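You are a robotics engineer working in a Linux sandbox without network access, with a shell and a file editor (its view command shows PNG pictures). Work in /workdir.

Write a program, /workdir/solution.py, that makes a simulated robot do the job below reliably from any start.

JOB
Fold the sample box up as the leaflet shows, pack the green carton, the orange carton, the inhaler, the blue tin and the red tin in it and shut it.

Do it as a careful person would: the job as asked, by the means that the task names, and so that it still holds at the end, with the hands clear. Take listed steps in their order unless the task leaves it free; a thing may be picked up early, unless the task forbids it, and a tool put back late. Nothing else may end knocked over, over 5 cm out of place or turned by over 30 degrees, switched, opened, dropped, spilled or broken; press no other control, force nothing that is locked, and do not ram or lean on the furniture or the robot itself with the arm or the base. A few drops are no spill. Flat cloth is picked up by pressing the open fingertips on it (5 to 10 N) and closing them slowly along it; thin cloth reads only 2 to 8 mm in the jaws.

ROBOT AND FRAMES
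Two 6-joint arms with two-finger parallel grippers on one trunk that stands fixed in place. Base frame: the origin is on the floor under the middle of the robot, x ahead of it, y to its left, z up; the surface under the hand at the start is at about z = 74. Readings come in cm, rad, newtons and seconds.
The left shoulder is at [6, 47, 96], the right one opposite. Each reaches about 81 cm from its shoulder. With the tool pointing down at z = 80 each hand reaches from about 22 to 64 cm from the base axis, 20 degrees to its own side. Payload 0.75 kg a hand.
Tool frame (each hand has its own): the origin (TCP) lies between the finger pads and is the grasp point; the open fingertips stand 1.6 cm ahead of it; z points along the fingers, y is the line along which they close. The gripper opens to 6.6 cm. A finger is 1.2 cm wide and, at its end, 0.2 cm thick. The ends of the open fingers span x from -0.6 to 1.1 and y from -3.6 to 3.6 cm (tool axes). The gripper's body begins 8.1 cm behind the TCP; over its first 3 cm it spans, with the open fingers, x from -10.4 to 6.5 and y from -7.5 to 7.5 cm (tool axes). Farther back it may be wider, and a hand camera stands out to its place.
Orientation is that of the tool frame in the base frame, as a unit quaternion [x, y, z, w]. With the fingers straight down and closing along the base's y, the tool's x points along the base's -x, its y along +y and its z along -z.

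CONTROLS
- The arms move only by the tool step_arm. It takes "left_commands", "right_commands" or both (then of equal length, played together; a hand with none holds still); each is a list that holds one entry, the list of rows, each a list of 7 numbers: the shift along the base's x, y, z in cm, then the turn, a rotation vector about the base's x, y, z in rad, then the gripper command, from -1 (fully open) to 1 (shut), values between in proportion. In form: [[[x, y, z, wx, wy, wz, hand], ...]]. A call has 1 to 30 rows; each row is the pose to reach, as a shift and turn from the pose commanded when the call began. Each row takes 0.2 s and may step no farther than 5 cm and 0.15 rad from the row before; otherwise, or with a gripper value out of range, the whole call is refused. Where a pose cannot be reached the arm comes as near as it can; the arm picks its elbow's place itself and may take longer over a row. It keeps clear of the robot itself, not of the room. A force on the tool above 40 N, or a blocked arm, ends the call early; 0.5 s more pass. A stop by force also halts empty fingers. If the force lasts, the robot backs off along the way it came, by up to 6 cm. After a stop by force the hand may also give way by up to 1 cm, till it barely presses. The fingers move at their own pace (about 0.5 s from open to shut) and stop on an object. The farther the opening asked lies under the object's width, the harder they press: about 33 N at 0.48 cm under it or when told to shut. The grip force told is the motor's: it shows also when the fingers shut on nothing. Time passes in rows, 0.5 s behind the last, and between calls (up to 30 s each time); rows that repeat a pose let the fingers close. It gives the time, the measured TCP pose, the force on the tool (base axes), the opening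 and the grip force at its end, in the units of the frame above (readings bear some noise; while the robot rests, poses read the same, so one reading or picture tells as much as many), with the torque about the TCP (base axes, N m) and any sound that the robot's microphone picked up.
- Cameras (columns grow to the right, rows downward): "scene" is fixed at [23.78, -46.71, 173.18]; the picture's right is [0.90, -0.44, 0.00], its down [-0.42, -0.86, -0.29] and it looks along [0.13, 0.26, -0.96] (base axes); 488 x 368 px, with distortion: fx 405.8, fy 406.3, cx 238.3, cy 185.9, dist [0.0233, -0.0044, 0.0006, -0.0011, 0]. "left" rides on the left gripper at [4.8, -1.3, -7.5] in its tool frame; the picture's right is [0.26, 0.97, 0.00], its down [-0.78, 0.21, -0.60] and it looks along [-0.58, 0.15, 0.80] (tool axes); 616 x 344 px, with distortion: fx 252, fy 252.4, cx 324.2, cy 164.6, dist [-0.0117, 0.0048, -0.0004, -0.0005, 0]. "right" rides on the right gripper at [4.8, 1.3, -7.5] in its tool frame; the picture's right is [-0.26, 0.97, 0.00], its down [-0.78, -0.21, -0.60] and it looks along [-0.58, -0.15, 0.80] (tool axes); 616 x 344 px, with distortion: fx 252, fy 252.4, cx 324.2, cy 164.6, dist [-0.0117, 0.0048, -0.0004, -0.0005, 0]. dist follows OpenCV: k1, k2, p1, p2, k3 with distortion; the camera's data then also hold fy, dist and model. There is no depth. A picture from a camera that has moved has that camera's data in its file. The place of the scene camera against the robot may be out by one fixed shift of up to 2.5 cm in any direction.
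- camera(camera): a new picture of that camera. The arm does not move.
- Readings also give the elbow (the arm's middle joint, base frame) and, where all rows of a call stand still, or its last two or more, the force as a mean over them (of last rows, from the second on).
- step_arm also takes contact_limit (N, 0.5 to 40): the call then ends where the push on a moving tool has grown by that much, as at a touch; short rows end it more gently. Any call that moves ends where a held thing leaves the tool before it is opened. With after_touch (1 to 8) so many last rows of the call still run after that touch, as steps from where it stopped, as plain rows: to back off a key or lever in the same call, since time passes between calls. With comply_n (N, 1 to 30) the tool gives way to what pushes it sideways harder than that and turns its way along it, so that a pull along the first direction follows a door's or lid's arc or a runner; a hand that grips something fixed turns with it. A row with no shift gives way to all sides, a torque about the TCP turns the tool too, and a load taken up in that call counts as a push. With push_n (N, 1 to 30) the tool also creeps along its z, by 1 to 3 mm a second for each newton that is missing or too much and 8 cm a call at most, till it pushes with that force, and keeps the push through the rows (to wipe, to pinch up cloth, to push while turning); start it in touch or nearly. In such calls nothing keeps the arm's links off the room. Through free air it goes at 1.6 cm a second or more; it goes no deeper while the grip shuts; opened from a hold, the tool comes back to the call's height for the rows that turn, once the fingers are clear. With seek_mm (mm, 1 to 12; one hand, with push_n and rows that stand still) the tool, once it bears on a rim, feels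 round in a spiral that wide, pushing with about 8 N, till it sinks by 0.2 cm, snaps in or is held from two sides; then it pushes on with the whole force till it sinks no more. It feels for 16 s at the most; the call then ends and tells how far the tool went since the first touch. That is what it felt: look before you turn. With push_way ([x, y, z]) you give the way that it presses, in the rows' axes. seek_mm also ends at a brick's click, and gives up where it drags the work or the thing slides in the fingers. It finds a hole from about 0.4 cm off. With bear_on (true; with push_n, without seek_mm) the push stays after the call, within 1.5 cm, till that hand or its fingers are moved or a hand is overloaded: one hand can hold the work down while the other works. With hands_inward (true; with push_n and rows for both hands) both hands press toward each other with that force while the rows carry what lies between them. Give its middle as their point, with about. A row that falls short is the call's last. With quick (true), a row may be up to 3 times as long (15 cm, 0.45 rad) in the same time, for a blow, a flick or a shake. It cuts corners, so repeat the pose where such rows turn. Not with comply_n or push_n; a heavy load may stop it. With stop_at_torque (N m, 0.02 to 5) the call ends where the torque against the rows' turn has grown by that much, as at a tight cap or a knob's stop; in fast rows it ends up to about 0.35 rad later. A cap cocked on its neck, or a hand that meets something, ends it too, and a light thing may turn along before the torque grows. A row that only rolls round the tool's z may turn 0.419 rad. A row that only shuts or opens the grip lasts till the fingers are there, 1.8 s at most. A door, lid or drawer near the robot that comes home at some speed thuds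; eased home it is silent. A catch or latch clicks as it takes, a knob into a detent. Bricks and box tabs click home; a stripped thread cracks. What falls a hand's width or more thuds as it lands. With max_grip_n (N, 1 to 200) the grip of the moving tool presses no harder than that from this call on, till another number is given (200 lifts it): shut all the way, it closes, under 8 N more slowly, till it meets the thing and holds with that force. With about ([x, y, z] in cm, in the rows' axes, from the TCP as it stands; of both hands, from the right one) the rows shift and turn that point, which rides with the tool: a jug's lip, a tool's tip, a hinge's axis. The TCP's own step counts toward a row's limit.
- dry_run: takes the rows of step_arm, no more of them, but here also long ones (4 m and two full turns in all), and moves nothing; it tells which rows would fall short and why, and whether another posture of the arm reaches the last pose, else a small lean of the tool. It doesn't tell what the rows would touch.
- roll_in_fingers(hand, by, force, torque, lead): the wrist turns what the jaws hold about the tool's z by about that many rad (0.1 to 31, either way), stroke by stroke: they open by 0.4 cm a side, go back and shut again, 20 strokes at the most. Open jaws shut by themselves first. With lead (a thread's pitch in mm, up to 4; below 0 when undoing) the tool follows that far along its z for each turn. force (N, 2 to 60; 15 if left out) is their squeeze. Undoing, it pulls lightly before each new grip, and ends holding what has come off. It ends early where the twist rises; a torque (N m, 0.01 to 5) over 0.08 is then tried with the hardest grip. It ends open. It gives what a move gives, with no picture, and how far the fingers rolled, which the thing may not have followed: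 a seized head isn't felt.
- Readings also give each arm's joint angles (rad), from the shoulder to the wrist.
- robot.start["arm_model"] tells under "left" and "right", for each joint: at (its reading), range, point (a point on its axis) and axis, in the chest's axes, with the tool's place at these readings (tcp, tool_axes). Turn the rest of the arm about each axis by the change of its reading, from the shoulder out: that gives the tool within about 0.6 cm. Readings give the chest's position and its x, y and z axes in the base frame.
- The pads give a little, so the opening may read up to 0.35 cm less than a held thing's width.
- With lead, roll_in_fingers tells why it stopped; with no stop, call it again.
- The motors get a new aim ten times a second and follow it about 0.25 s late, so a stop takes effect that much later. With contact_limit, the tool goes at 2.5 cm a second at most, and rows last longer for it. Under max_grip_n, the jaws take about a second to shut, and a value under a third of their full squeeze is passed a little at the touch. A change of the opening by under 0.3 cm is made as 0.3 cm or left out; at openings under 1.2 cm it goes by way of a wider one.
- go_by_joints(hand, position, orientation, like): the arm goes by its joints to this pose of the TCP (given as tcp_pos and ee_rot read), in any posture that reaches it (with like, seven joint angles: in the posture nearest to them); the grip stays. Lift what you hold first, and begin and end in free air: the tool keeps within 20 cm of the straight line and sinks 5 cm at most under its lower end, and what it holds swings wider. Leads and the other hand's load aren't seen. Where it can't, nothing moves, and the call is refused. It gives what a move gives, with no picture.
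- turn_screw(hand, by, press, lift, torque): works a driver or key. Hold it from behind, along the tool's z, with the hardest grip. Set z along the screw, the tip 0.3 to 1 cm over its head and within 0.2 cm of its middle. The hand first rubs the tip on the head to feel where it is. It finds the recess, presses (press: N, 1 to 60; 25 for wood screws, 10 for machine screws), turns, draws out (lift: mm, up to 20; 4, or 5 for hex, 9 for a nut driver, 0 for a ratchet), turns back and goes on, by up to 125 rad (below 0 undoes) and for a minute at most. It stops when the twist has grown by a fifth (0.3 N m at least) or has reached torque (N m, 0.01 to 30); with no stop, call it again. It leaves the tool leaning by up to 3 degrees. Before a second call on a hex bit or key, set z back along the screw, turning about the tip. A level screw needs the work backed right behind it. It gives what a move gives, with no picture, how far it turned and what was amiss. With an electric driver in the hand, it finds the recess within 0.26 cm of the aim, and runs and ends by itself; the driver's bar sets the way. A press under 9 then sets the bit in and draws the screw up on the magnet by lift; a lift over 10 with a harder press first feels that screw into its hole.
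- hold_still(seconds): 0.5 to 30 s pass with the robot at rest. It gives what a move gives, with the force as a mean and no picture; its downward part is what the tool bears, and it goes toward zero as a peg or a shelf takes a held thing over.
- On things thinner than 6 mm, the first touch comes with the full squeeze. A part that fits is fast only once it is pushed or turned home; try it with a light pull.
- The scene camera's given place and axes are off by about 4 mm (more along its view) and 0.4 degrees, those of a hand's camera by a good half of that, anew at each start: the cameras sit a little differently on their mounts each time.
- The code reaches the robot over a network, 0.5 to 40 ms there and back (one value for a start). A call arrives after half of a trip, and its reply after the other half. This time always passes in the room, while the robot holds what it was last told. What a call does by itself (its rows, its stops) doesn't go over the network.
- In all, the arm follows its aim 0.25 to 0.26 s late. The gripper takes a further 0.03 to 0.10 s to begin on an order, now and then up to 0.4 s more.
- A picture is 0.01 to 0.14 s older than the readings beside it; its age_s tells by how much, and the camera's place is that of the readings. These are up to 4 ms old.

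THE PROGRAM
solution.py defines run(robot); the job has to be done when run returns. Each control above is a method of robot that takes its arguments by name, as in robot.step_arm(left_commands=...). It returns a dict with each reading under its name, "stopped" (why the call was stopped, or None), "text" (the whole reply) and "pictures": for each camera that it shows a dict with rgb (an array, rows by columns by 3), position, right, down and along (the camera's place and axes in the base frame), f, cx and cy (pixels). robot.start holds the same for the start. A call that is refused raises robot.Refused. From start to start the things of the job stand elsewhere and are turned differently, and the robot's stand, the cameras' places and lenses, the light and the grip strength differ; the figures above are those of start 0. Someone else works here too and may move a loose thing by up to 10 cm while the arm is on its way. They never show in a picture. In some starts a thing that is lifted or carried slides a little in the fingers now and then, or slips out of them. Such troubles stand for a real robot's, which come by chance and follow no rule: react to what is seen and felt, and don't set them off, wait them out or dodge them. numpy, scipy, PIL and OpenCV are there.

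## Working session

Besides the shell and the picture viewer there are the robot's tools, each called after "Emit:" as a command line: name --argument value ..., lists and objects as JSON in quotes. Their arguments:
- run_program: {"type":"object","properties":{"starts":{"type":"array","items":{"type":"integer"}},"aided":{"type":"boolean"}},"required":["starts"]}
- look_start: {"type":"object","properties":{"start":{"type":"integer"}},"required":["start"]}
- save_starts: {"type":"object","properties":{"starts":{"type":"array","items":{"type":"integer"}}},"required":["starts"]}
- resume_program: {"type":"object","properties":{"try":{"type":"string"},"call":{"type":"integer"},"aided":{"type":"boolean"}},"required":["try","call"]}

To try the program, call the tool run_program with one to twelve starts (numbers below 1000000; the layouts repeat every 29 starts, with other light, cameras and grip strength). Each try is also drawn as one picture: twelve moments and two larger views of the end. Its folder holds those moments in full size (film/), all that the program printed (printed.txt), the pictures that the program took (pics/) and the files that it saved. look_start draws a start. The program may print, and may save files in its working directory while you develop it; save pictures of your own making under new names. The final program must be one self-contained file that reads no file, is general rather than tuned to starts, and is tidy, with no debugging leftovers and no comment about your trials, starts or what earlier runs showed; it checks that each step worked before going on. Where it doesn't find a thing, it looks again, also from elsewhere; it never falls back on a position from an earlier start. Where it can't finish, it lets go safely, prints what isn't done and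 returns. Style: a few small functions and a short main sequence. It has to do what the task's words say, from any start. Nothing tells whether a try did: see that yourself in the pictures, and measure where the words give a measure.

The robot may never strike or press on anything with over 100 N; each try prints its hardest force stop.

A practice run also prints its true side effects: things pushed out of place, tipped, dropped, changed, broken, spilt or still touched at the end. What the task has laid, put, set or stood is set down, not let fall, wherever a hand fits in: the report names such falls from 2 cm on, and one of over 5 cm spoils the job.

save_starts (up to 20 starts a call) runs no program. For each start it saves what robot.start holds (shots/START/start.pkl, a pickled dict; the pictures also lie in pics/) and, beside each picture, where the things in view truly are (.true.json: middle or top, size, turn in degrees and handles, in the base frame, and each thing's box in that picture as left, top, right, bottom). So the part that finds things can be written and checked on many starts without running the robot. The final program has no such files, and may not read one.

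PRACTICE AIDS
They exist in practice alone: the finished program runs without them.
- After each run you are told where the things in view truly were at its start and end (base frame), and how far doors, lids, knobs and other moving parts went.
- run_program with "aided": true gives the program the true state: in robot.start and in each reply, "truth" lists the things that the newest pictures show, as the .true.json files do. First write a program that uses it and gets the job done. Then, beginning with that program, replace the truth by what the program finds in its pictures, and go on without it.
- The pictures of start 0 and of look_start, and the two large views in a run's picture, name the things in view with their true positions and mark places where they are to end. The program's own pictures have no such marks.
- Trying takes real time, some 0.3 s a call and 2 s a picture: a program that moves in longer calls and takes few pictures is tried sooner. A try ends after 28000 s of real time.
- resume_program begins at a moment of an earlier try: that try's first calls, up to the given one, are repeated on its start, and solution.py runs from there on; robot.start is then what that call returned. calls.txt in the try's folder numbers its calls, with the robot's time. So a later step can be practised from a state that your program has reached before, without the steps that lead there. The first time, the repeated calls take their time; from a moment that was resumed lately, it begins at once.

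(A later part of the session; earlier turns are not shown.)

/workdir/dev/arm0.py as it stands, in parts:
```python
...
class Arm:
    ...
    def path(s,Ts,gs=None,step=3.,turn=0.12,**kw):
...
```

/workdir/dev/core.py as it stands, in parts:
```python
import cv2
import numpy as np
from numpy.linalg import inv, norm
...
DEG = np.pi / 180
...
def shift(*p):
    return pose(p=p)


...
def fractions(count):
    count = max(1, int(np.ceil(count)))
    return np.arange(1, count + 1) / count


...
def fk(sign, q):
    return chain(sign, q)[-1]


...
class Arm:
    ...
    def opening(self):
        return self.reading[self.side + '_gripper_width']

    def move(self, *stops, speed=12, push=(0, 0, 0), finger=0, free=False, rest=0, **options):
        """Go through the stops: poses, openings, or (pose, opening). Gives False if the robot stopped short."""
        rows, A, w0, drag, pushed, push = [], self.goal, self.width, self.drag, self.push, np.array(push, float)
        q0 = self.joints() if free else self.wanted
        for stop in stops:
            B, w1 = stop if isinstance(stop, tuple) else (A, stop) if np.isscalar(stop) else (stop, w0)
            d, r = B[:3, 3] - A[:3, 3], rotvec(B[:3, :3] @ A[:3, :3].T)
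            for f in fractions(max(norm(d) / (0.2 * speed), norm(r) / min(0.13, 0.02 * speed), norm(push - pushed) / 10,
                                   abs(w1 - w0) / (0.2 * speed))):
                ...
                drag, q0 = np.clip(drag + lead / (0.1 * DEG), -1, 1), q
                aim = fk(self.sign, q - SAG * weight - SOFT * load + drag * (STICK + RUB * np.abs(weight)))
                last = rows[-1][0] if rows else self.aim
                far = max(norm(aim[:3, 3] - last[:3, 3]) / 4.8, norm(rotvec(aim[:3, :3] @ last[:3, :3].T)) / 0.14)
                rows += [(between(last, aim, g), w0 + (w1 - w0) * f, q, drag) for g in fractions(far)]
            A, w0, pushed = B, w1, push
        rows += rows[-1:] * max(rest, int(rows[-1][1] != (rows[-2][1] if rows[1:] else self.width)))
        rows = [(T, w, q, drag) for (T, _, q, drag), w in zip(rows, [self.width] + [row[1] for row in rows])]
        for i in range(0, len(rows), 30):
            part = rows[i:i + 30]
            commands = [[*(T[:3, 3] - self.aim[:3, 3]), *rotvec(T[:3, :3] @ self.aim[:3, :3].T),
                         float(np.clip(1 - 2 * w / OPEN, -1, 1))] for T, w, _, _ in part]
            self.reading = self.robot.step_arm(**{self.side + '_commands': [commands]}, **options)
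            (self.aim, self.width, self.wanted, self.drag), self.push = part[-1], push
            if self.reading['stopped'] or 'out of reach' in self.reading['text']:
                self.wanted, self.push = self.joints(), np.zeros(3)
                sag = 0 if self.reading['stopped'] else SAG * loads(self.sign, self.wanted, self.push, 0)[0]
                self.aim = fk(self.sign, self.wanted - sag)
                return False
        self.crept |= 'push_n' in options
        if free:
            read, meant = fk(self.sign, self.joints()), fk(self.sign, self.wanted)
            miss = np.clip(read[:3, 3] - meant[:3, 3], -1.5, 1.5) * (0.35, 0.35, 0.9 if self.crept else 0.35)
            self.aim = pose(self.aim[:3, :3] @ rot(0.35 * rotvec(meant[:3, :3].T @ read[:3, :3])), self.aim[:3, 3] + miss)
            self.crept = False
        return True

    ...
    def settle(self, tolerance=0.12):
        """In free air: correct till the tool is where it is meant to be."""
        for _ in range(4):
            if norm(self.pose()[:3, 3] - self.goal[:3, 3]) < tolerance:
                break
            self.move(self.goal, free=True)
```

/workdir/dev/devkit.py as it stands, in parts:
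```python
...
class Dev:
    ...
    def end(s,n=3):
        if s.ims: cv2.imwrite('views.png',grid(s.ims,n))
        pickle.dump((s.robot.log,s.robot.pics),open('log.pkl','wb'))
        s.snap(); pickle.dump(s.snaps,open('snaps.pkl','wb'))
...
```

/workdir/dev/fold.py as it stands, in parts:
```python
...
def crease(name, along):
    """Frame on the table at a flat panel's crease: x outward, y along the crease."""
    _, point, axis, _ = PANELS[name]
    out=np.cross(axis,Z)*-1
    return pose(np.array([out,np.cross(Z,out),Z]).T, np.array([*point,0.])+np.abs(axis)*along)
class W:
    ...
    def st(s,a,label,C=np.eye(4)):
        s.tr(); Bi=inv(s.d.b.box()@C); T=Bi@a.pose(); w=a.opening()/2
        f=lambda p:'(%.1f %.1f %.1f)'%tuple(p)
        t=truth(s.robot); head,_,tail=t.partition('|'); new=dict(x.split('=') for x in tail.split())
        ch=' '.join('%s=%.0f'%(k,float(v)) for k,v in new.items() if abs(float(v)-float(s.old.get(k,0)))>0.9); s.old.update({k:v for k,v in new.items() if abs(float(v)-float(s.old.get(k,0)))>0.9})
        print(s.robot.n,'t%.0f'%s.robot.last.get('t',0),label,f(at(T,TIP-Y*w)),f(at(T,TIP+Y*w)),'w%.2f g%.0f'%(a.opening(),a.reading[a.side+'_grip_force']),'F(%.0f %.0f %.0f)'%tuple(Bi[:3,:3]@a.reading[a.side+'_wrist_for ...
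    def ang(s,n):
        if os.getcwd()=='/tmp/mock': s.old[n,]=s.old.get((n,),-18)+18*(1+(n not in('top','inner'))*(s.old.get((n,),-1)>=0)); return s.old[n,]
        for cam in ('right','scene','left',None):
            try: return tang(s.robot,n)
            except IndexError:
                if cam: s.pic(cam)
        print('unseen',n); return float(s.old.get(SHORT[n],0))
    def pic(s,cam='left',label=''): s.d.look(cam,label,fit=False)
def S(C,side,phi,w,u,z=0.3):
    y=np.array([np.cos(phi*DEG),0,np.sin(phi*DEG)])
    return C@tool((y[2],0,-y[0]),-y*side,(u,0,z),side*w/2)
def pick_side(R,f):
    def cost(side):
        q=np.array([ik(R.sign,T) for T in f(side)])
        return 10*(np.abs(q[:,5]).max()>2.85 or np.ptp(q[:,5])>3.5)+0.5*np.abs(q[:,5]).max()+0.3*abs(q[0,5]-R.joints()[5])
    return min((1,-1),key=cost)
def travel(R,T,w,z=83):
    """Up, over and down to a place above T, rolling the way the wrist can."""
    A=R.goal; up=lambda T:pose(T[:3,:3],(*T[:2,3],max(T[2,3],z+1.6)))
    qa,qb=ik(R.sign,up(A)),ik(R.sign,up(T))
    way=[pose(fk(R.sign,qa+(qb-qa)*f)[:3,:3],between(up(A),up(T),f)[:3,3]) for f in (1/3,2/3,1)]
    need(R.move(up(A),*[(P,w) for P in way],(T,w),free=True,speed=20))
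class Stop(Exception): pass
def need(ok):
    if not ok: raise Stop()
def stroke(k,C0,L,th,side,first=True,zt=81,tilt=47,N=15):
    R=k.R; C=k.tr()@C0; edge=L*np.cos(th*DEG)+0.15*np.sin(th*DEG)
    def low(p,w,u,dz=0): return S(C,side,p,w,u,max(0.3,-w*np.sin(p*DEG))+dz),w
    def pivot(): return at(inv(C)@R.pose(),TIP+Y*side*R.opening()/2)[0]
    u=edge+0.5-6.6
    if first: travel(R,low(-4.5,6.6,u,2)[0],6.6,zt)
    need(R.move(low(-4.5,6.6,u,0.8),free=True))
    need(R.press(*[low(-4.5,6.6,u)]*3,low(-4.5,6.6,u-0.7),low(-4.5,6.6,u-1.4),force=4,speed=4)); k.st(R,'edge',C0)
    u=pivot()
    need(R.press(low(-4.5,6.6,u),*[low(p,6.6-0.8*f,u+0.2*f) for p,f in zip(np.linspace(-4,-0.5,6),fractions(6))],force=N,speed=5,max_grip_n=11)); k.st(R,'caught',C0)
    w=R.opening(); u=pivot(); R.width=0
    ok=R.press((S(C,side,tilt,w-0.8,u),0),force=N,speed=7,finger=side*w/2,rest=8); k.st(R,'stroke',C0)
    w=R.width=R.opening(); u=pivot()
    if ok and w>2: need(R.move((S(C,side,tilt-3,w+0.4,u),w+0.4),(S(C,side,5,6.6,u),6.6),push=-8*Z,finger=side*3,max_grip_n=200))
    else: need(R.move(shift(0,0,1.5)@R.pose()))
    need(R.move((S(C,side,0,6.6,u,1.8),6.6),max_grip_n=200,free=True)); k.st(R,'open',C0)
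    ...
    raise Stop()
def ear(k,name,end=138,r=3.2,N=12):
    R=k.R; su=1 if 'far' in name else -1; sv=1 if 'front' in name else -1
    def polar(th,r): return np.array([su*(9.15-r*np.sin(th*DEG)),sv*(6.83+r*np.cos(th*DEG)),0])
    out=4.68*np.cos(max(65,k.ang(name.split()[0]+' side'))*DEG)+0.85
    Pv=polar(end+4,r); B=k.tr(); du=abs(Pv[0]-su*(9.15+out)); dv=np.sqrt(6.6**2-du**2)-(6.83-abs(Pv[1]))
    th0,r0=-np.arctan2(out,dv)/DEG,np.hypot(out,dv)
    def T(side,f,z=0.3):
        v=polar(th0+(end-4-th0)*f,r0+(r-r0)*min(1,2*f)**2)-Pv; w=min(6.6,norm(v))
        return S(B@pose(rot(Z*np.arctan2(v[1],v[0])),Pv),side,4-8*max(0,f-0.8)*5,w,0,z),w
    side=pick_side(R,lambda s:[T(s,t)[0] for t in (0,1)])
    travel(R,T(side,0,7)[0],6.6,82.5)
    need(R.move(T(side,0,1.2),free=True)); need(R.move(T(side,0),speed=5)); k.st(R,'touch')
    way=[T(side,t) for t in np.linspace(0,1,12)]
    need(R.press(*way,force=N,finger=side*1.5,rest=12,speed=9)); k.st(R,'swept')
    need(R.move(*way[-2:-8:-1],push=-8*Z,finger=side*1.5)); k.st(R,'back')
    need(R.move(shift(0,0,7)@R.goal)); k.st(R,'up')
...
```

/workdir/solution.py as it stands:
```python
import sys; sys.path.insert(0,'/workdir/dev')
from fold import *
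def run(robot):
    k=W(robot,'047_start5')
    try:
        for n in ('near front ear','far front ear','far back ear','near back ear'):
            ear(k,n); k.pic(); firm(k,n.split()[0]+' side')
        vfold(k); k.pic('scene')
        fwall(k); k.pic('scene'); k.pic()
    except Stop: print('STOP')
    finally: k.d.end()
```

Emit:
resume_program --try "047_start5" --call 142 --aided true

```text
start 5: the program ran to its end; ended at 153 s after 4 calls; force stops 0; side effects: ws box right front ear is still touched; picture: runs/048_start5/film.png
truly, at the start (base frame, cm): sample box middle [37.1, -15.0, 74.1], turned -174.0 degrees; green carton middle [53.1, 24.6, 75.8], turned -61.0 degrees; sample box inside top [37.1, -15.2, 74.3], turned -174.0 degrees; orange carton middle [47.3, 21.4, 75.8], turned -61.0 degrees; inhaler middle [41.5, 17.7, 75.8], turned -61.0 degrees; blue tin middle [33.6, 18.1, 75.8], turned -61.0 degrees; red tin middle [37.1, 11.6, 75.8], turned -61.0 degrees; sample box front wall middle [36.0, -5.5, 74.1], turned to -0.0 degrees (shut 90.0, open 0.0); sample box wall top middle [35.7, -2.7, 74.1], turned to -0.0 degrees (shut 90.0, open 0.0); sample box inner wall middle [35.4, 0.0, 74.1], turned to 0.0 degrees (shut 90.0, open 0.0); sample box right front ear middle [24.5, -6.6, 74.1], turned to -0.0 degrees (shut 90.0, open 0.0); sample box right side middle [25.5, -16.3, 74.1], turned to 0.0 degrees (shut 90.0, open 0.0); sample box left front ear middle [47.5, -4.1, 74.1], turned to -0.0 degrees (shut 90.0, open 0.0); sample box left side middle [48.6, -13.8, 74.1], turned to 0.0 degrees (shut 90.0, open 0.0); sample box back wall middle [38.2, -24.6, 74.1], turned to -0.0 degrees (shut 90.0, open 0.0);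 sample box right back ear middle [26.6, -25.8, 74.1], turned to 0.0 degrees (shut 90.0, open 0.0)
truly, at the end (base frame, cm): sample box middle [39.5, -15.6, 74.2], turned 176.0 degrees; green carton middle [53.1, 24.6, 75.8], turned -61.0 degrees; sample box inside top [39.5, -15.7, 74.3], turned 176.0 degrees; orange carton middle [47.3, 21.4, 75.8], turned -61.0 degrees; inhaler middle [41.5, 17.7, 75.8], turned -61.0 degrees; blue tin middle [33.6, 18.1, 75.8], turned -61.0 degrees; red tin middle [37.1, 11.6, 75.8], turned -61.0 degrees; sample box right front ear middle [32.4, -10.2, 77.0], turned to 130.8 degrees (shut 90.0, open 0.0); sample box right side middle [29.9, -14.9, 76.6], turned to 79.4 degrees (shut 90.0, open 0.0); sample box front wall middle [40.2, -6.0, 74.2], turned to 1.0 degrees (shut 90.0, open 0.0); sample box wall top middle [40.4, -3.2, 74.2], turned to -0.0 degrees (shut 90.0, open 0.0); sample box inner wall middle [40.5, -0.5, 74.3], turned to -0.0 degrees (shut 90.0, open 0.0); sample board middle [43.6, 19.4, 74.4], turned -61.0 degrees; sample box right back ear middle [29.2, -24.5, 76.6], turned to -1.1 degrees (shut 90.0, open 0.0); sample box back wall middle [38.8, -25.2, 74.2], turned to -0.2 degrees (shut 90.0, open 0.0); sample box left front ear middle [50.0, -6.5, 76.5], turned to -0.7 degrees (shut 90.0, open 0.0)
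truly, parts that move: sample box front wall turns from 90 (shut) to 0 (open) degrees: -0 at the start, -0 to 1 on the way, 1 at the end; sample box wall top turns from 90 (shut) to 0 (open) degrees: -0 at the start, -0 to -0 on the way, -0 at the end; sample box inner wall turns from 90 (shut) to 0 (open) degrees: 0 at the start, 0 to 0 on the way, -0 at the end; sample box right front ear turns from 90 (shut) to 0 (open) degrees: -0 at the start, -2.7 to 130.8 on the way, 130.8 at the end; sample box right side turns from 90 (shut) to 0 (open) degrees: 0 at the start, 0 to 136.6 on the way, 79.4 at the end; sample box left front ear turns from 90 (shut) to 0 (open) degrees: -0 at the start, -0.7 to -0 on the way, -0.7 at the end; sample box left side turns from 90 (shut) to 0 (open) degrees: 0 at the start, 0 to 74.6 on the way, 74.6 at the end; sample box back wall turns from 90 (shut) to 0 (open) degrees: -0 at the start, -0.3 to 0.2 on the way, -0.2 at the end
```

```bash
cd /workdir; d=$(ls -d runs/* | tail -1); echo $d; cat $d/log.txt
```

```text
runs/048_start5
resumed at 142
145 t147 touch (-7.4 4.4 0.4) (-11.3 9.7 0.9) w6.60 g0 F(-3 -3 8) [39.9, -15.3, 74.1] -1  NS=77 NFE=3 NBE=-1
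  ! 146 stopped in row 25 (right hand): the held thing left the tool; the commanded pose []
STOP
```

```bash
cd /workdir; grep -o "stopped in row 25[^']*" -a runs/048_start5/log.pkl | head -1 | cut -c1-300; python - <<'EOF'
s=open('dev/core.py').read()
s=s.replace("import cv2\n","import re\n\nimport cv2\n",1)
s=s.replace("free=False, rest=0, **options):","free=False, rest=0, holding=False, **options):")
s=s.replace("""        for i in range(0, len(rows), 30):
            part = rows[i:i + 30]
""","""        while rows:
            part, rows = rows[:30], rows[30:]
""")
s=s.replace("""                self.aim = fk(self.sign, self.wanted - sag)
                return False
""","""                self.aim = fk(self.sign, self.wanted - sag)
                let_go = re.search(r'row (\\d+).*left the tool', self.reading['stopped'] or '')
                if holding or not let_go:
                    return False
                rows = (part[int(let_go[1]):] or part[-1:]) + rows
""")
open('dev/core.py','w').write(s)
s=open('dev/fold.py').read()
s=s.replace("force=N,speed=7,finger=side*w/2,rest=8)","force=N,speed=7,finger=side*w/2,rest=8,holding=True)")
s=s.replace("def ear(k,name,end=138,r=3.2,N=12):","def ear(k,name,end=142,r=3.2,N=13):")
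open('dev/fold.py','w').write(s)
EOF
python dev/mock.py 047_start5 142 | tail -5
```

```text
stopped in row 25 (right hand): the held thing left the tool; the commanded pose is now the measured one
mock ok; calls 212 t 288
```

```bash
cd /workdir; sed -i 's/rows = (part\[int(let_go\[1\]):\] or part\[-1:\]) + rows/rows = part[max(0, min(int(let_go[1]), len(part)) - 2):] + rows/' dev/core.py; python dev/mock.py 047_start5 142 | tail -5
```

```text
mock ok; calls 212 t 288
```

Emit:
resume_program --try "047_start5" --call 142 --aided true

```text
start 5: the program ran to its end; ended at 326 s after 93 calls; force stops 0; side effects: none; picture: runs/049_start5/film.png
truly, at the start (base frame, cm): sample box middle [37.1, -15.0, 74.1], turned -174.0 degrees; green carton middle [53.1, 24.6, 75.8], turned -61.0 degrees; sample box inside top [37.1, -15.2, 74.3], turned -174.0 degrees; orange carton middle [47.3, 21.4, 75.8], turned -61.0 degrees; inhaler middle [41.5, 17.7, 75.8], turned -61.0 degrees; blue tin middle [33.6, 18.1, 75.8], turned -61.0 degrees; red tin middle [37.1, 11.6, 75.8], turned -61.0 degrees; sample box front wall middle [36.0, -5.5, 74.1], turned to -0.0 degrees (shut 90.0, open 0.0); sample box wall top middle [35.7, -2.7, 74.1], turned to -0.0 degrees (shut 90.0, open 0.0); sample box inner wall middle [35.4, 0.0, 74.1], turned to 0.0 degrees (shut 90.0, open 0.0); sample box right front ear middle [24.5, -6.6, 74.1], turned to -0.0 degrees (shut 90.0, open 0.0); sample box right side middle [25.5, -16.3, 74.1], turned to 0.0 degrees (shut 90.0, open 0.0); sample box left front ear middle [47.5, -4.1, 74.1], turned to -0.0 degrees (shut 90.0, open 0.0); sample box left side middle [48.6, -13.8, 74.1], turned to 0.0 degrees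 (shut 90.0, open 0.0); sample box back wall middle [38.2, -24.6, 74.1], turned to -0.0 degrees (shut 90.0, open 0.0); sample box right back ear middle [26.6, -25.8, 74.1], turned to 0.0 degrees (shut 90.0, open 0.0)
truly, at the end (base frame, cm): sample box middle [37.9, -22.1, 74.2], turned -169.0 degrees; green carton middle [53.1, 24.6, 75.8], turned -61.0 degrees; orange carton middle [47.3, 21.4, 75.8], turned -61.0 degrees; inhaler middle [41.5, 17.7, 75.8], turned -61.0 degrees; blue tin middle [33.6, 18.1, 75.8], turned -61.0 degrees; red tin middle [37.1, 11.6, 75.8], turned -61.0 degrees; sample box wall top middle [35.9, -12.0, 78.1], turned to 62.2 degrees (shut 90.0, open 0.0); sample box front wall middle [36.2, -13.5, 76.0], turned to 47.9 degrees (shut 90.0, open 0.0); sample box inner wall middle [36.1, -13.0, 80.7], turned to 1.6 degrees (shut 90.0, open 0.0); sample box left front ear middle [43.4, -13.3, 77.3], turned to 73.7 degrees (shut 90.0, open 0.0); sample box right front ear middle [29.6, -16.0, 77.2], turned to 75.5 degrees (shut 90.0, open 0.0); sample board middle [43.6, 19.4, 74.4], turned -61.0 degrees; sample box left side middle [47.5, -20.3, 76.5], turned to 74.5 degrees (shut 90.0, open 0.0); sample box right side middle [28.4, -24.0, 76.6], turned to 76.7 degrees (shut 90.0, open 0.0); sample box left back ear middle [46.5, -28.2, 77.2], turned to 73.6 degrees (shut 90.0, open 0.0); sample box back wall middle [39.7, -31.6, 74.2], turned to -0.1 degrees (shut 90.0, open 0.0)
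truly, parts that move: sample box front wall turns from 90 (shut) to 0 (open) degrees: -0 at the start, -0.4 to 95 on the way, 47.9 at the end; sample box wall top turns from 90 (shut) to 0 (open) degrees: -0 at the start, -0 to 139.2 on the way, 62.2 at the end; sample box inner wall turns from 90 (shut) to 0 (open) degrees: 0 at the start, -0.2 to 15.1 on the way, 1.6 at the end; sample box right front ear turns from 90 (shut) to 0 (open) degrees: -0 at the start, -1.2 to 132.1 on the way, 75.5 at the end; sample box right side turns from 90 (shut) to 0 (open) degrees: 0 at the start, 0 to 76.9 on the way, 76.7 at the end; sample box left front ear turns from 90 (shut) to 0 (open) degrees: -0 at the start, -0.9 to 118 on the way, 73.7 at the end; sample box left side turns from 90 (shut) to 0 (open) degrees: 0 at the start, 0 to 91.9 on the way, 74.5 at the end; sample box back wall turns from 90 (shut) to 0 (open) degrees: -0 at the start, -1.9 to 1.9 on the way, -0.1 at the end
```

```bash
cd /workdir; d=$(ls -d runs/* | tail -1); echo $d; cat $d/log.txt
```

```text
runs/049_start5
resumed at 142
145 t147 touch (-7.6 4.3 0.4) (-11.4 9.6 0.9) w6.60 g0 F(-0 1 8) [39.9, -15.2, 74.1] -1  NS=77 NFE=3 NBE=-1
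147 t156 swept (-7.1 4.3 0.4) (-6.7 4.7 0.4) w0.65 g10 F(-1 -2 16) [39.2, -15.8, 74.4] -6 tilt 2  front=2 back=-2 NFE=132
148 t159 back (-7.5 3.9 0.4) (-7.4 8.9 0.7) w5.04 g1 F(-5 -7 13) [39.5, -15.7, 74.1] -5  front=0 NS=72 NFE=75
149 t160 up (-7.1 4.4 7.9) (-7.0 9.4 8.2) w5.02 g0 F(0 1 -6) [39.5, -15.7, 74.1] -5  FS=74
153 t164 touch (8.7 4.6 0.7) (13.3 9.3 1.1) w6.60 g0 F(1 1 3) [38.7, -16.7, 74.2] 2  FS=59
155 t172 swept (8.2 5.2 0.4) (7.8 5.8 0.4) w0.75 g19 F(9 6 16) [40.1, -18.3, 74.4] 12 tilt 2  front=3 FS=66 FFE=118
156 t175 back (8.5 4.2 0.4) (9.6 9.2 0.7) w5.13 g1 F(-5 -5 11) [39.9, -18.4, 74.1] 12  front=1 FS=64 FFE=66
157 t176 up (8.6 4.7 8.0) (9.7 9.7 8.3) w5.10 g0 F(1 1 -5) [39.9, -18.4, 74.2] 12  
160 t184 firm (0.4 0.0 1.2) (0.1 0.0 1.1) w0.36 g4 F(12 5 1) [39.6, -18.4, 74.2] 12  FS=92
161 t186 open (3.0 -0.2 6.6) (-1.0 -0.2 6.6) w4.06 g0 F(2 -0 -6) [39.7, -18.2, 74.2] 12  FS=75
164 t190 touch (13.1 -9.3 0.8) (8.9 -4.2 0.3) w6.60 g0 F(2 0 2) [38.4, -18.0, 74.1] 9  FS=58 FBE=-1
166 t198 swept (7.8 -5.2 0.4) (8.6 -4.4 0.4) w1.12 g20 F(3 -1 17) [38.6, -17.9, 74.4] 6 tilt 2  back=2 FS=63 FBE=133
167 t202 back (8.5 -9.3 0.7) (8.5 -4.2 0.3) w5.04 g0 F(8 3 6) [38.6, -17.8, 74.1] 7  FS=62 FBE=75
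168 t203 up (8.9 -9.1 8.8) (8.9 -4.0 8.4) w5.04 g0 F(0 1 -5) [38.6, -17.8, 74.1] 7  
171 t210 firm (0.4 0.0 1.4) (0.0 0.0 1.3) w0.38 g3 F(10 5 -1) [38.3, -17.6, 74.2] 6  FS=91
172 t211 open (2.7 -0.3 6.8) (-1.3 -0.3 6.8) w3.96 g0 F(2 0 -6) [38.4, -17.4, 74.2] 6  FS=75
unseen near side
178 t218 touch (-11.6 -9.2 0.8) (-7.5 -4.1 0.3) w6.60 g0 F(-2 -1 2) [38.5, -17.4, 74.1] 7  NBE=2
180 t226 swept (-6.6 -5.2 0.4) (-7.1 -4.7 0.4) w0.78 g19 F(-3 -5 14) [37.9, -17.2, 74.4] 10 tilt 2  NS=75 NBE=125
181 t229 back (-7.4 -9.1 0.6) (-7.5 -4.0 0.2) w5.11 g0 F(3 3 5) [37.9, -17.1, 74.1] 10  NS=71 NBE=71
182 t230 up (-7.2 -9.1 8.2) (-7.2 -4.0 7.8) w5.11 g0 F(-1 0 -6) [37.9, -17.1, 74.1] 10  
186 t235 edge (-1.6 0.2 0.6) (5.0 0.1 0.2) w6.60 g0 F(13 -10 5) [37.9, -17.3, 74.1] 10  
187 t238 caught (-1.2 0.2 0.3) (4.9 0.2 0.2) w6.08 g7 F(10 -8 17) [37.9, -17.3, 74.1] 10  top=2
188 t241 stroke (0.2 0.3 0.7) (0.2 0.3 0.7) w0.00 g5 F(0 0 3) [37.8, -17.7, 74.2] 11  top=10
190 t244 open (0.1 -0.5 2.3) (6.7 -0.6 2.2) w6.60 g0 F(-8 9 1) [37.8, -17.7, 74.2] 11  
192 t247 edge (-1.7 0.5 0.6) (4.9 0.5 0.1) w6.60 g0 F(13 -10 4) [37.8, -17.9, 74.2] 11  
193 t249 caught (-1.1 0.4 0.4) (5.0 0.4 0.3) w6.04 g6 F(9 -8 15) [37.8, -18.0, 74.1] 11  top=12 inner=1
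194 t253 stroke (-0.1 0.2 0.5) (3.2 0.2 4.0) w4.78 g10 F(4 -3 17) [37.8, -18.4, 74.2] 11  top=47 inner=15 FFE=65 NFE=74
196 t256 open (-0.0 -0.4 2.3) (6.4 -0.5 2.4) w6.40 g0 F(-8 9 1) [37.8, -18.4, 74.2] 11  top=21 inner=1
198 t258 edge (-2.0 0.5 0.7) (4.6 0.4 0.2) w6.60 g0 F(11 -10 4) [37.8, -18.4, 74.2] 11  
199 t260 caught (-1.7 0.4 0.3) (4.3 0.5 0.2) w6.04 g7 F(3 -2 18) [37.8, -18.3, 74.1] 11  top=22 inner=3
200 t264 stroke (-0.2 0.5 0.5) (2.8 0.5 3.7) w4.36 g9 F(3 -1 16) [37.9, -19.1, 74.2] 12  top=62 inner=13 NBE=70
202 t267 open (-0.1 -0.1 2.0) (6.5 -0.1 2.0) w6.60 g0 F(-8 8 2) [37.9, -19.1, 74.2] 12  front=-0 top=23 inner=2 FBE=74
204 t269 edge (-2.2 0.4 0.6) (4.4 0.3 0.1) w6.60 g0 F(13 -12 4) [37.9, -19.1, 74.2] 12  
205 t272 caught (-1.8 0.3 0.3) (4.0 0.4 0.2) w5.82 g1 F(7 -7 17) [37.9, -19.1, 74.1] 12  top=28
206 t276 stroke (-0.6 0.5 0.5) (-0.4 0.5 0.7) w0.26 g11 F(-6 3 17) [37.9, -19.4, 74.1] 12  top=126 inner=9 FFE=79 NFE=79
208 t280 open (-0.5 0.2 1.3) (6.1 0.3 1.2) w6.60 g0 F(-7 8 3) [37.9, -19.5, 74.2] 10  top=66 inner=4 FS=74 FFE=66 NFE=75
211 t287 fourbar (-3.7 0.0 0.4) (-2.2 -0.0 1.7) w1.98 g0 F(3 -1 15) [37.7, -19.6, 74.2] 10  top=139 inner=9 FFE=88 NFE=88
213 t290 open (-3.6 -0.1 1.7) (3.0 -0.1 1.7) w6.57 g0 F(-6 8 2) [37.7, -19.8, 74.2] 10  top=77 inner=4 FFE=66 NFE=75
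217 t295 edge (-1.2 0.4 0.6) (5.4 0.4 0.1) w6.60 g1 F(9 -9 5) [37.7, -19.8, 74.2] 10  
218 t297 caught (-0.8 0.3 0.4) (5.1 0.4 0.3) w5.92 g4 F(3 -2 16) [37.7, -19.8, 74.1] 10  front=2 top=87
219 t301 stroke (0.2 0.4 0.5) (3.4 0.5 3.9) w4.65 g10 F(3 -2 16) [37.8, -20.4, 74.1] 11  front=45 top=94 inner=1 FFE=76 NFE=78
221 t304 open (0.3 0.2 2.0) (6.9 0.2 2.0) w6.57 g0 F(-5 6 1) [37.8, -20.4, 74.2] 11  front=18 top=78 inner=4 FFE=66 NFE=75
223 t306 edge (-1.9 0.5 0.6) (4.7 0.5 0.1) w6.60 g0 F(10 -9 4) [37.8, -20.4, 74.2] 11  
224 t309 caught (-1.4 0.3 0.3) (4.6 0.4 0.3) w5.95 g6 F(5 -5 17) [37.8, -20.4, 74.1] 11  
225 t312 stroke (0.0 0.3 0.5) (3.0 0.3 3.6) w4.32 g10 F(3 -3 17) [37.8, -21.2, 74.1] 11  front=66 top=72 inner=2 FS=71 FFE=82 NFE=82
227 t315 open (-0.1 -0.0 1.8) (6.5 -0.1 1.8) w6.55 g0 F(-4 6 -0) [37.8, -21.2, 74.2] 11  front=25 top=78 FS=73 FFE=66 NS=72 NFE=75
229 t318 edge (-2.0 0.3 0.6) (4.6 0.3 0.1) w6.60 g1 F(9 -10 4) [37.8, -21.2, 74.2] 11  
230 t320 caught (-1.7 0.2 0.4) (4.2 0.3 0.3) w5.94 g0 F(6 -7 17) [37.8, -21.2, 74.1] 11  front=27
231 t324 stroke (-0.2 0.4 0.5) (1.8 0.4 2.5) w2.82 g10 F(-2 5 19) [37.9, -22.2, 74.1] 11  front=95 top=54 FS=75 FFE=113 NS=76 NFE=114
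233 t326 open (-0.2 -0.1 1.4) (6.4 -0.1 1.4) w6.60 g0 F(-5 6 2) [37.9, -22.1, 74.2] 11  front=48 top=62 FFE=74 NS=77 NFE=76
```

```bash
cd /workdir; python - <<'EOF'
s=open('dev/fold.py').read()
s=s.replace("*DEG)+0.85\n","*DEG)+1.3\n").replace("def ear(k,name,end=142,r=3.2,N=13):","def ear(k,name,end=142,r=3.5,N=15):")
s=s.replace("travel(R,T(side,0,7)[0],6.6,82.5)\n","travel(R,T(side,0,6.5)[0],6.6,82.5); R.settle(0.2)\n")
s+='''
def roll(k,path,first=True):
    R=k.R; C0=shift(0,-7.16,0)@crease('front',0); C=k.tr()@C0
    side=pick_side(R,lambda s:[S(C,s,p,6.6,0) for p in (0,30)])
    for n,(v,z,p,w) in enumerate(path):
        T=S(C,side,p,w,v,z)
        if n==0 and first: travel(R,T,w,85)
        else: need(R.move((T,w),speed=5))
        k.st(R,'roll',C0)
'''
open('dev/fold.py','w').write(s)
EOF
cat > solution.py <<'EOF'
import sys; sys.path.insert(0,'/workdir/dev')
from fold import *
def run(robot):
    k=W(robot,'049_start5')
    try:
        k.pic()
        k.R.move(shift(0,0,9)@k.R.goal)
        roll(k,[(9.8,10,30,6.6),(9.2,7.9,30,6.6),(7.6,7.3,30,6.6),(6.2,6.6,20,6.6),(5.3,5.5,10,6.6),(4.8,4,0,6.6),(4.8,3,0,4.5),(4.8,2.2,0,3),(6.2,1.5,0,0.5),(6.2,1.5,0,0),(5,2,0,3),(5,7,0,3)])
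        k.pic('right'); k.pic()
    except Stop: print('STOP')
    finally: k.d.end()
EOF
python dev/mock.py 049_start5 233 | tail -5
```

```text
mock ok; calls 249 t 342
```

Emit:
resume_program --try "049_start5" --call 233 --aided true

```text
start 5: the program ran to its end; ended at 336 s after 9 calls; force stops 1, the hardest at 45 N; side effects: ws box inner is still touched; picture: runs/050_start5/film.png
truly, at the start (base frame, cm): sample box middle [37.1, -15.0, 74.1], turned -174.0 degrees; green carton middle [53.1, 24.6, 75.8], turned -61.0 degrees; sample box inside top [37.1, -15.2, 74.3], turned -174.0 degrees; orange carton middle [47.3, 21.4, 75.8], turned -61.0 degrees; inhaler middle [41.5, 17.7, 75.8], turned -61.0 degrees; blue tin middle [33.6, 18.1, 75.8], turned -61.0 degrees; red tin middle [37.1, 11.6, 75.8], turned -61.0 degrees; sample box front wall middle [36.0, -5.5, 74.1], turned to -0.0 degrees (shut 90.0, open 0.0); sample box wall top middle [35.7, -2.7, 74.1], turned to -0.0 degrees (shut 90.0, open 0.0); sample box inner wall middle [35.4, 0.0, 74.1], turned to 0.0 degrees (shut 90.0, open 0.0); sample box right front ear middle [24.5, -6.6, 74.1], turned to -0.0 degrees (shut 90.0, open 0.0); sample box right side middle [25.5, -16.3, 74.1], turned to 0.0 degrees (shut 90.0, open 0.0); sample box left front ear middle [47.5, -4.1, 74.1], turned to -0.0 degrees (shut 90.0, open 0.0); sample box left side middle [48.6, -13.8, 74.1], turned to 0.0 degrees (shut 90.0, open 0.0); sample box back wall middle [38.2, -24.6, 74.1], turned to -0.0 degrees (shut 90.0, open 0.0); sample box right back ear middle [26.6, -25.8, 74.1], turned to 0.0 degrees (shut 90.0, open 0.0)
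truly, at the end (base frame, cm): sample box middle [38.4, -22.0, 74.1], turned -169.0 degrees; green carton middle [53.1, 24.6, 75.8], turned -61.0 degrees; sample box inside top [38.4, -22.2, 74.3], turned -169.0 degrees; orange carton middle [47.3, 21.4, 75.8], turned -61.0 degrees; inhaler middle [41.5, 17.7, 75.8], turned -61.0 degrees; blue tin middle [33.6, 18.1, 75.8], turned -61.0 degrees; red tin middle [37.1, 11.6, 75.8], turned -61.0 degrees; sample box inner wall middle [37.1, -15.6, 79.1], turned to 9.7 degrees (shut 90.0, open 0.0); sample box wall top middle [36.6, -13.0, 78.5], turned to 99.7 degrees (shut 90.0, open 0.0); sample box front wall middle [36.8, -13.8, 76.3], turned to 60.5 degrees (shut 90.0, open 0.0); sample box left front ear middle [43.4, -14.6, 76.7], turned to 98.8 degrees (shut 90.0, open 0.0); sample board middle [43.6, 19.4, 74.4], turned -61.0 degrees; sample box right side middle [29.3, -23.8, 76.6], turned to 88.4 degrees (shut 90.0, open 0.0); sample box left side middle [47.4, -20.3, 76.6], turned to 88.4 degrees (shut 90.0, open 0.0); sample box left back ear middle [46.2, -28.2, 76.7], turned to 73.6 degrees (shut 90.0, open 0.0); sample box right back ear middle [33.3, -30.9, 76.7], turned to 69.6 degrees (shut 90.0, open 0.0)
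truly, parts that move: sample box front wall turns from 90 (shut) to 0 (open) degrees: -0 at the start, -0.4 to 95 on the way, 60.5 at the end; sample box wall top turns from 90 (shut) to 0 (open) degrees: -0 at the start, -0 to 139.2 on the way, 99.7 at the end; sample box inner wall turns from 90 (shut) to 0 (open) degrees: 0 at the start, -0.2 to 15.1 on the way, 9.7 at the end; sample box right front ear turns from 90 (shut) to 0 (open) degrees: -0 at the start, -1.2 to 132.1 on the way, 99.4 at the end; sample box right side turns from 90 (shut) to 0 (open) degrees: 0 at the start, 0 to 88.4 on the way, 88.4 at the end; sample box left front ear turns from 90 (shut) to 0 (open) degrees: -0 at the start, -0.9 to 118 on the way, 98.8 at the end; sample box left side turns from 90 (shut) to 0 (open) degrees: 0 at the start, 0 to 91.9 on the way, 88.4 at the end; sample box back wall turns from 90 (shut) to 0 (open) degrees: -0 at the start, -1.9 to 1.9 on the way, 0.1 at the end
```

```bash
cd /workdir; d=$(ls -d runs/* | tail -1); echo $d; cat $d/log.txt
```

```text
runs/050_start5
resumed at 233
236 t330 roll (9.8 -0.1 10.2) (15.5 -0.1 13.5) w6.60 g0 F(6 -10 -3) [37.9, -22.1, 74.2] 11  front=48 top=62 inner=2 FS=74 FFE=74 FBE=74 NS=77 NFE=76
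237 t331 roll (9.2 0.1 8.0) (14.9 0.1 11.4) w6.60 g0 F(1 -1 4) [37.9, -22.1, 74.2] 11  front=44 top=70 FFE=72
238 t332 roll (7.7 0.1 7.5) (13.5 0.0 10.8) w6.59 g0 F(5 -9 -4) [37.9, -22.2, 74.2] 11  front=47 top=81 inner=3 FS=73
239 t333 roll (6.9 0.1 7.0) (13.1 0.1 9.4) w6.57 g0 F(-3 7 4) [38.0, -22.5, 74.1] 11  front=50 top=88 inner=4 FFE=78 NS=76 NFE=77
240 t334 roll (6.1 -0.1 6.1) (12.6 -0.1 7.4) w6.57 g0 F(-3 7 8) [38.0, -22.5, 74.1] 11  front=59 top=94 FS=79 FFE=96 NS=80 NFE=95
241 t335 roll (5.8 -0.0 5.4) (12.4 -0.1 5.4) w6.60 g0 F(-6 11 23) [38.0, -22.5, 74.1] 11  front=61 top=101 inner=8 FS=88 FFE=100 NS=88 NFE=100
  ! 242 stopped in row 4 (right hand): the force on the tool passed its limit at 45 N (t []
STOP
```

```bash
cd /workdir; cat >> dev/fold.py <<'EOF'
def e2(a): return np.array([np.cos(a*DEG),np.sin(a*DEG)])
def tuck(k,p0=-44,bite=1.1,T1=214,first=True,split=True):
    R=k.R; C0=shift(0,-7.16,0)@crease('front',0); C=k.tr()@C0
    F0=k.ang('front'); top=k.ang('top'); T0=F0+top+k.ang('inner')
    side=pick_side(R,lambda s:[S(C,s,p,6.6,0) for p in (-45,0,45)])
    def edge(F,T): return np.array([7.16,0.15])+4.9*e2(F)+0.68*e2(min(T-4,F+100))+4.69*e2(T)
    def hand(E,p,w,bite,gap=0):
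        tip=E+bite*e2(p-90)-gap*e2(p); return S(C,side,p,w,*tip)
    E0=edge(F0,T0)
    travel(R,hand(E0,p0,6.6,-1.5,0.55),6.6,85); R.settle(0.15)
    need(R.move(hand(E0,p0,6.6,bite,0.55),speed=5)); k.st(R,'round',C0)
    need(R.move(0,max_grip_n=200)); k.st(R,'gripped',C0); w=R.opening()
    if not 4.6<w<5.9 and os.getcwd()!='/tmp/mock': raise Stop()
    def go(way,label):
        need(R.move(*way,speed=6)); k.st(R,label,C0)
    way=[hand(edge(F0+(84-F0)*f,T0+(T1-T0)*f)+(0,0.2),p0+(T1-T0)*f,w,bite) for f in fractions(8)]
    go(way[:4],'half'); go(way[4:],'turned')
    E=edge(84,T1); go([hand(E,p,4.9,bite) for p in (25,10,0)],'upright')
    go([hand(edge(88,232),-5,3.8,bite-0.1)],'down')
    go([S(C,side,-8,2.4,4.9,0.8),S(C,side,0,0.9,6.3,0.9)],'shut')
    R.move(R.goal,rest=5); k.st(R,'held',C0)
    R.width=R.opening(); need(R.move(3,shift(0,0,6)@R.goal)); k.st(R,'open',C0)
EOF
cat > solution.py <<'EOF'
import sys; sys.path.insert(0,'/workdir/dev')
from fold import *
def run(robot):
    k=W(robot,'049_start5')
    try:
        k.pic()
        k.R.move(shift(0,0,9)@k.R.goal)
        roll(k,[(9.8,10,30,6.6),(9.2,7.9,30,6.6),(7.4,7.3,30,6.6),(5.4,6.6,20,6.6),(4.4,5.5,10,6.6),(4.2,5.2,10,6.6),(4.2,5.2,10,6.6),(7.4,7.5,10,6.6),(8,10,0,6.6)])
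        tuck(k)
        k.pic('right'); k.pic()
    except Stop: print('STOP')
    finally: k.d.end()
EOF
python dev/mock.py 049_start5 233 | tail -5
```

```text
call 251 right LIMIT [ 1.14  1.5   0.2  -0.45  2.08  0.85]
call 252 right LIMIT [ 1.12  1.26  0.55 -0.37  1.88  0.92]
call 253 right LIMIT [ 0.64  1.8   0.87  2.86  2.64 -0.73]
call 254 right LIMIT [ 0.28  1.25  1.64  1.76  1.95 -1.36]
mock ok; calls 260 t 365
```

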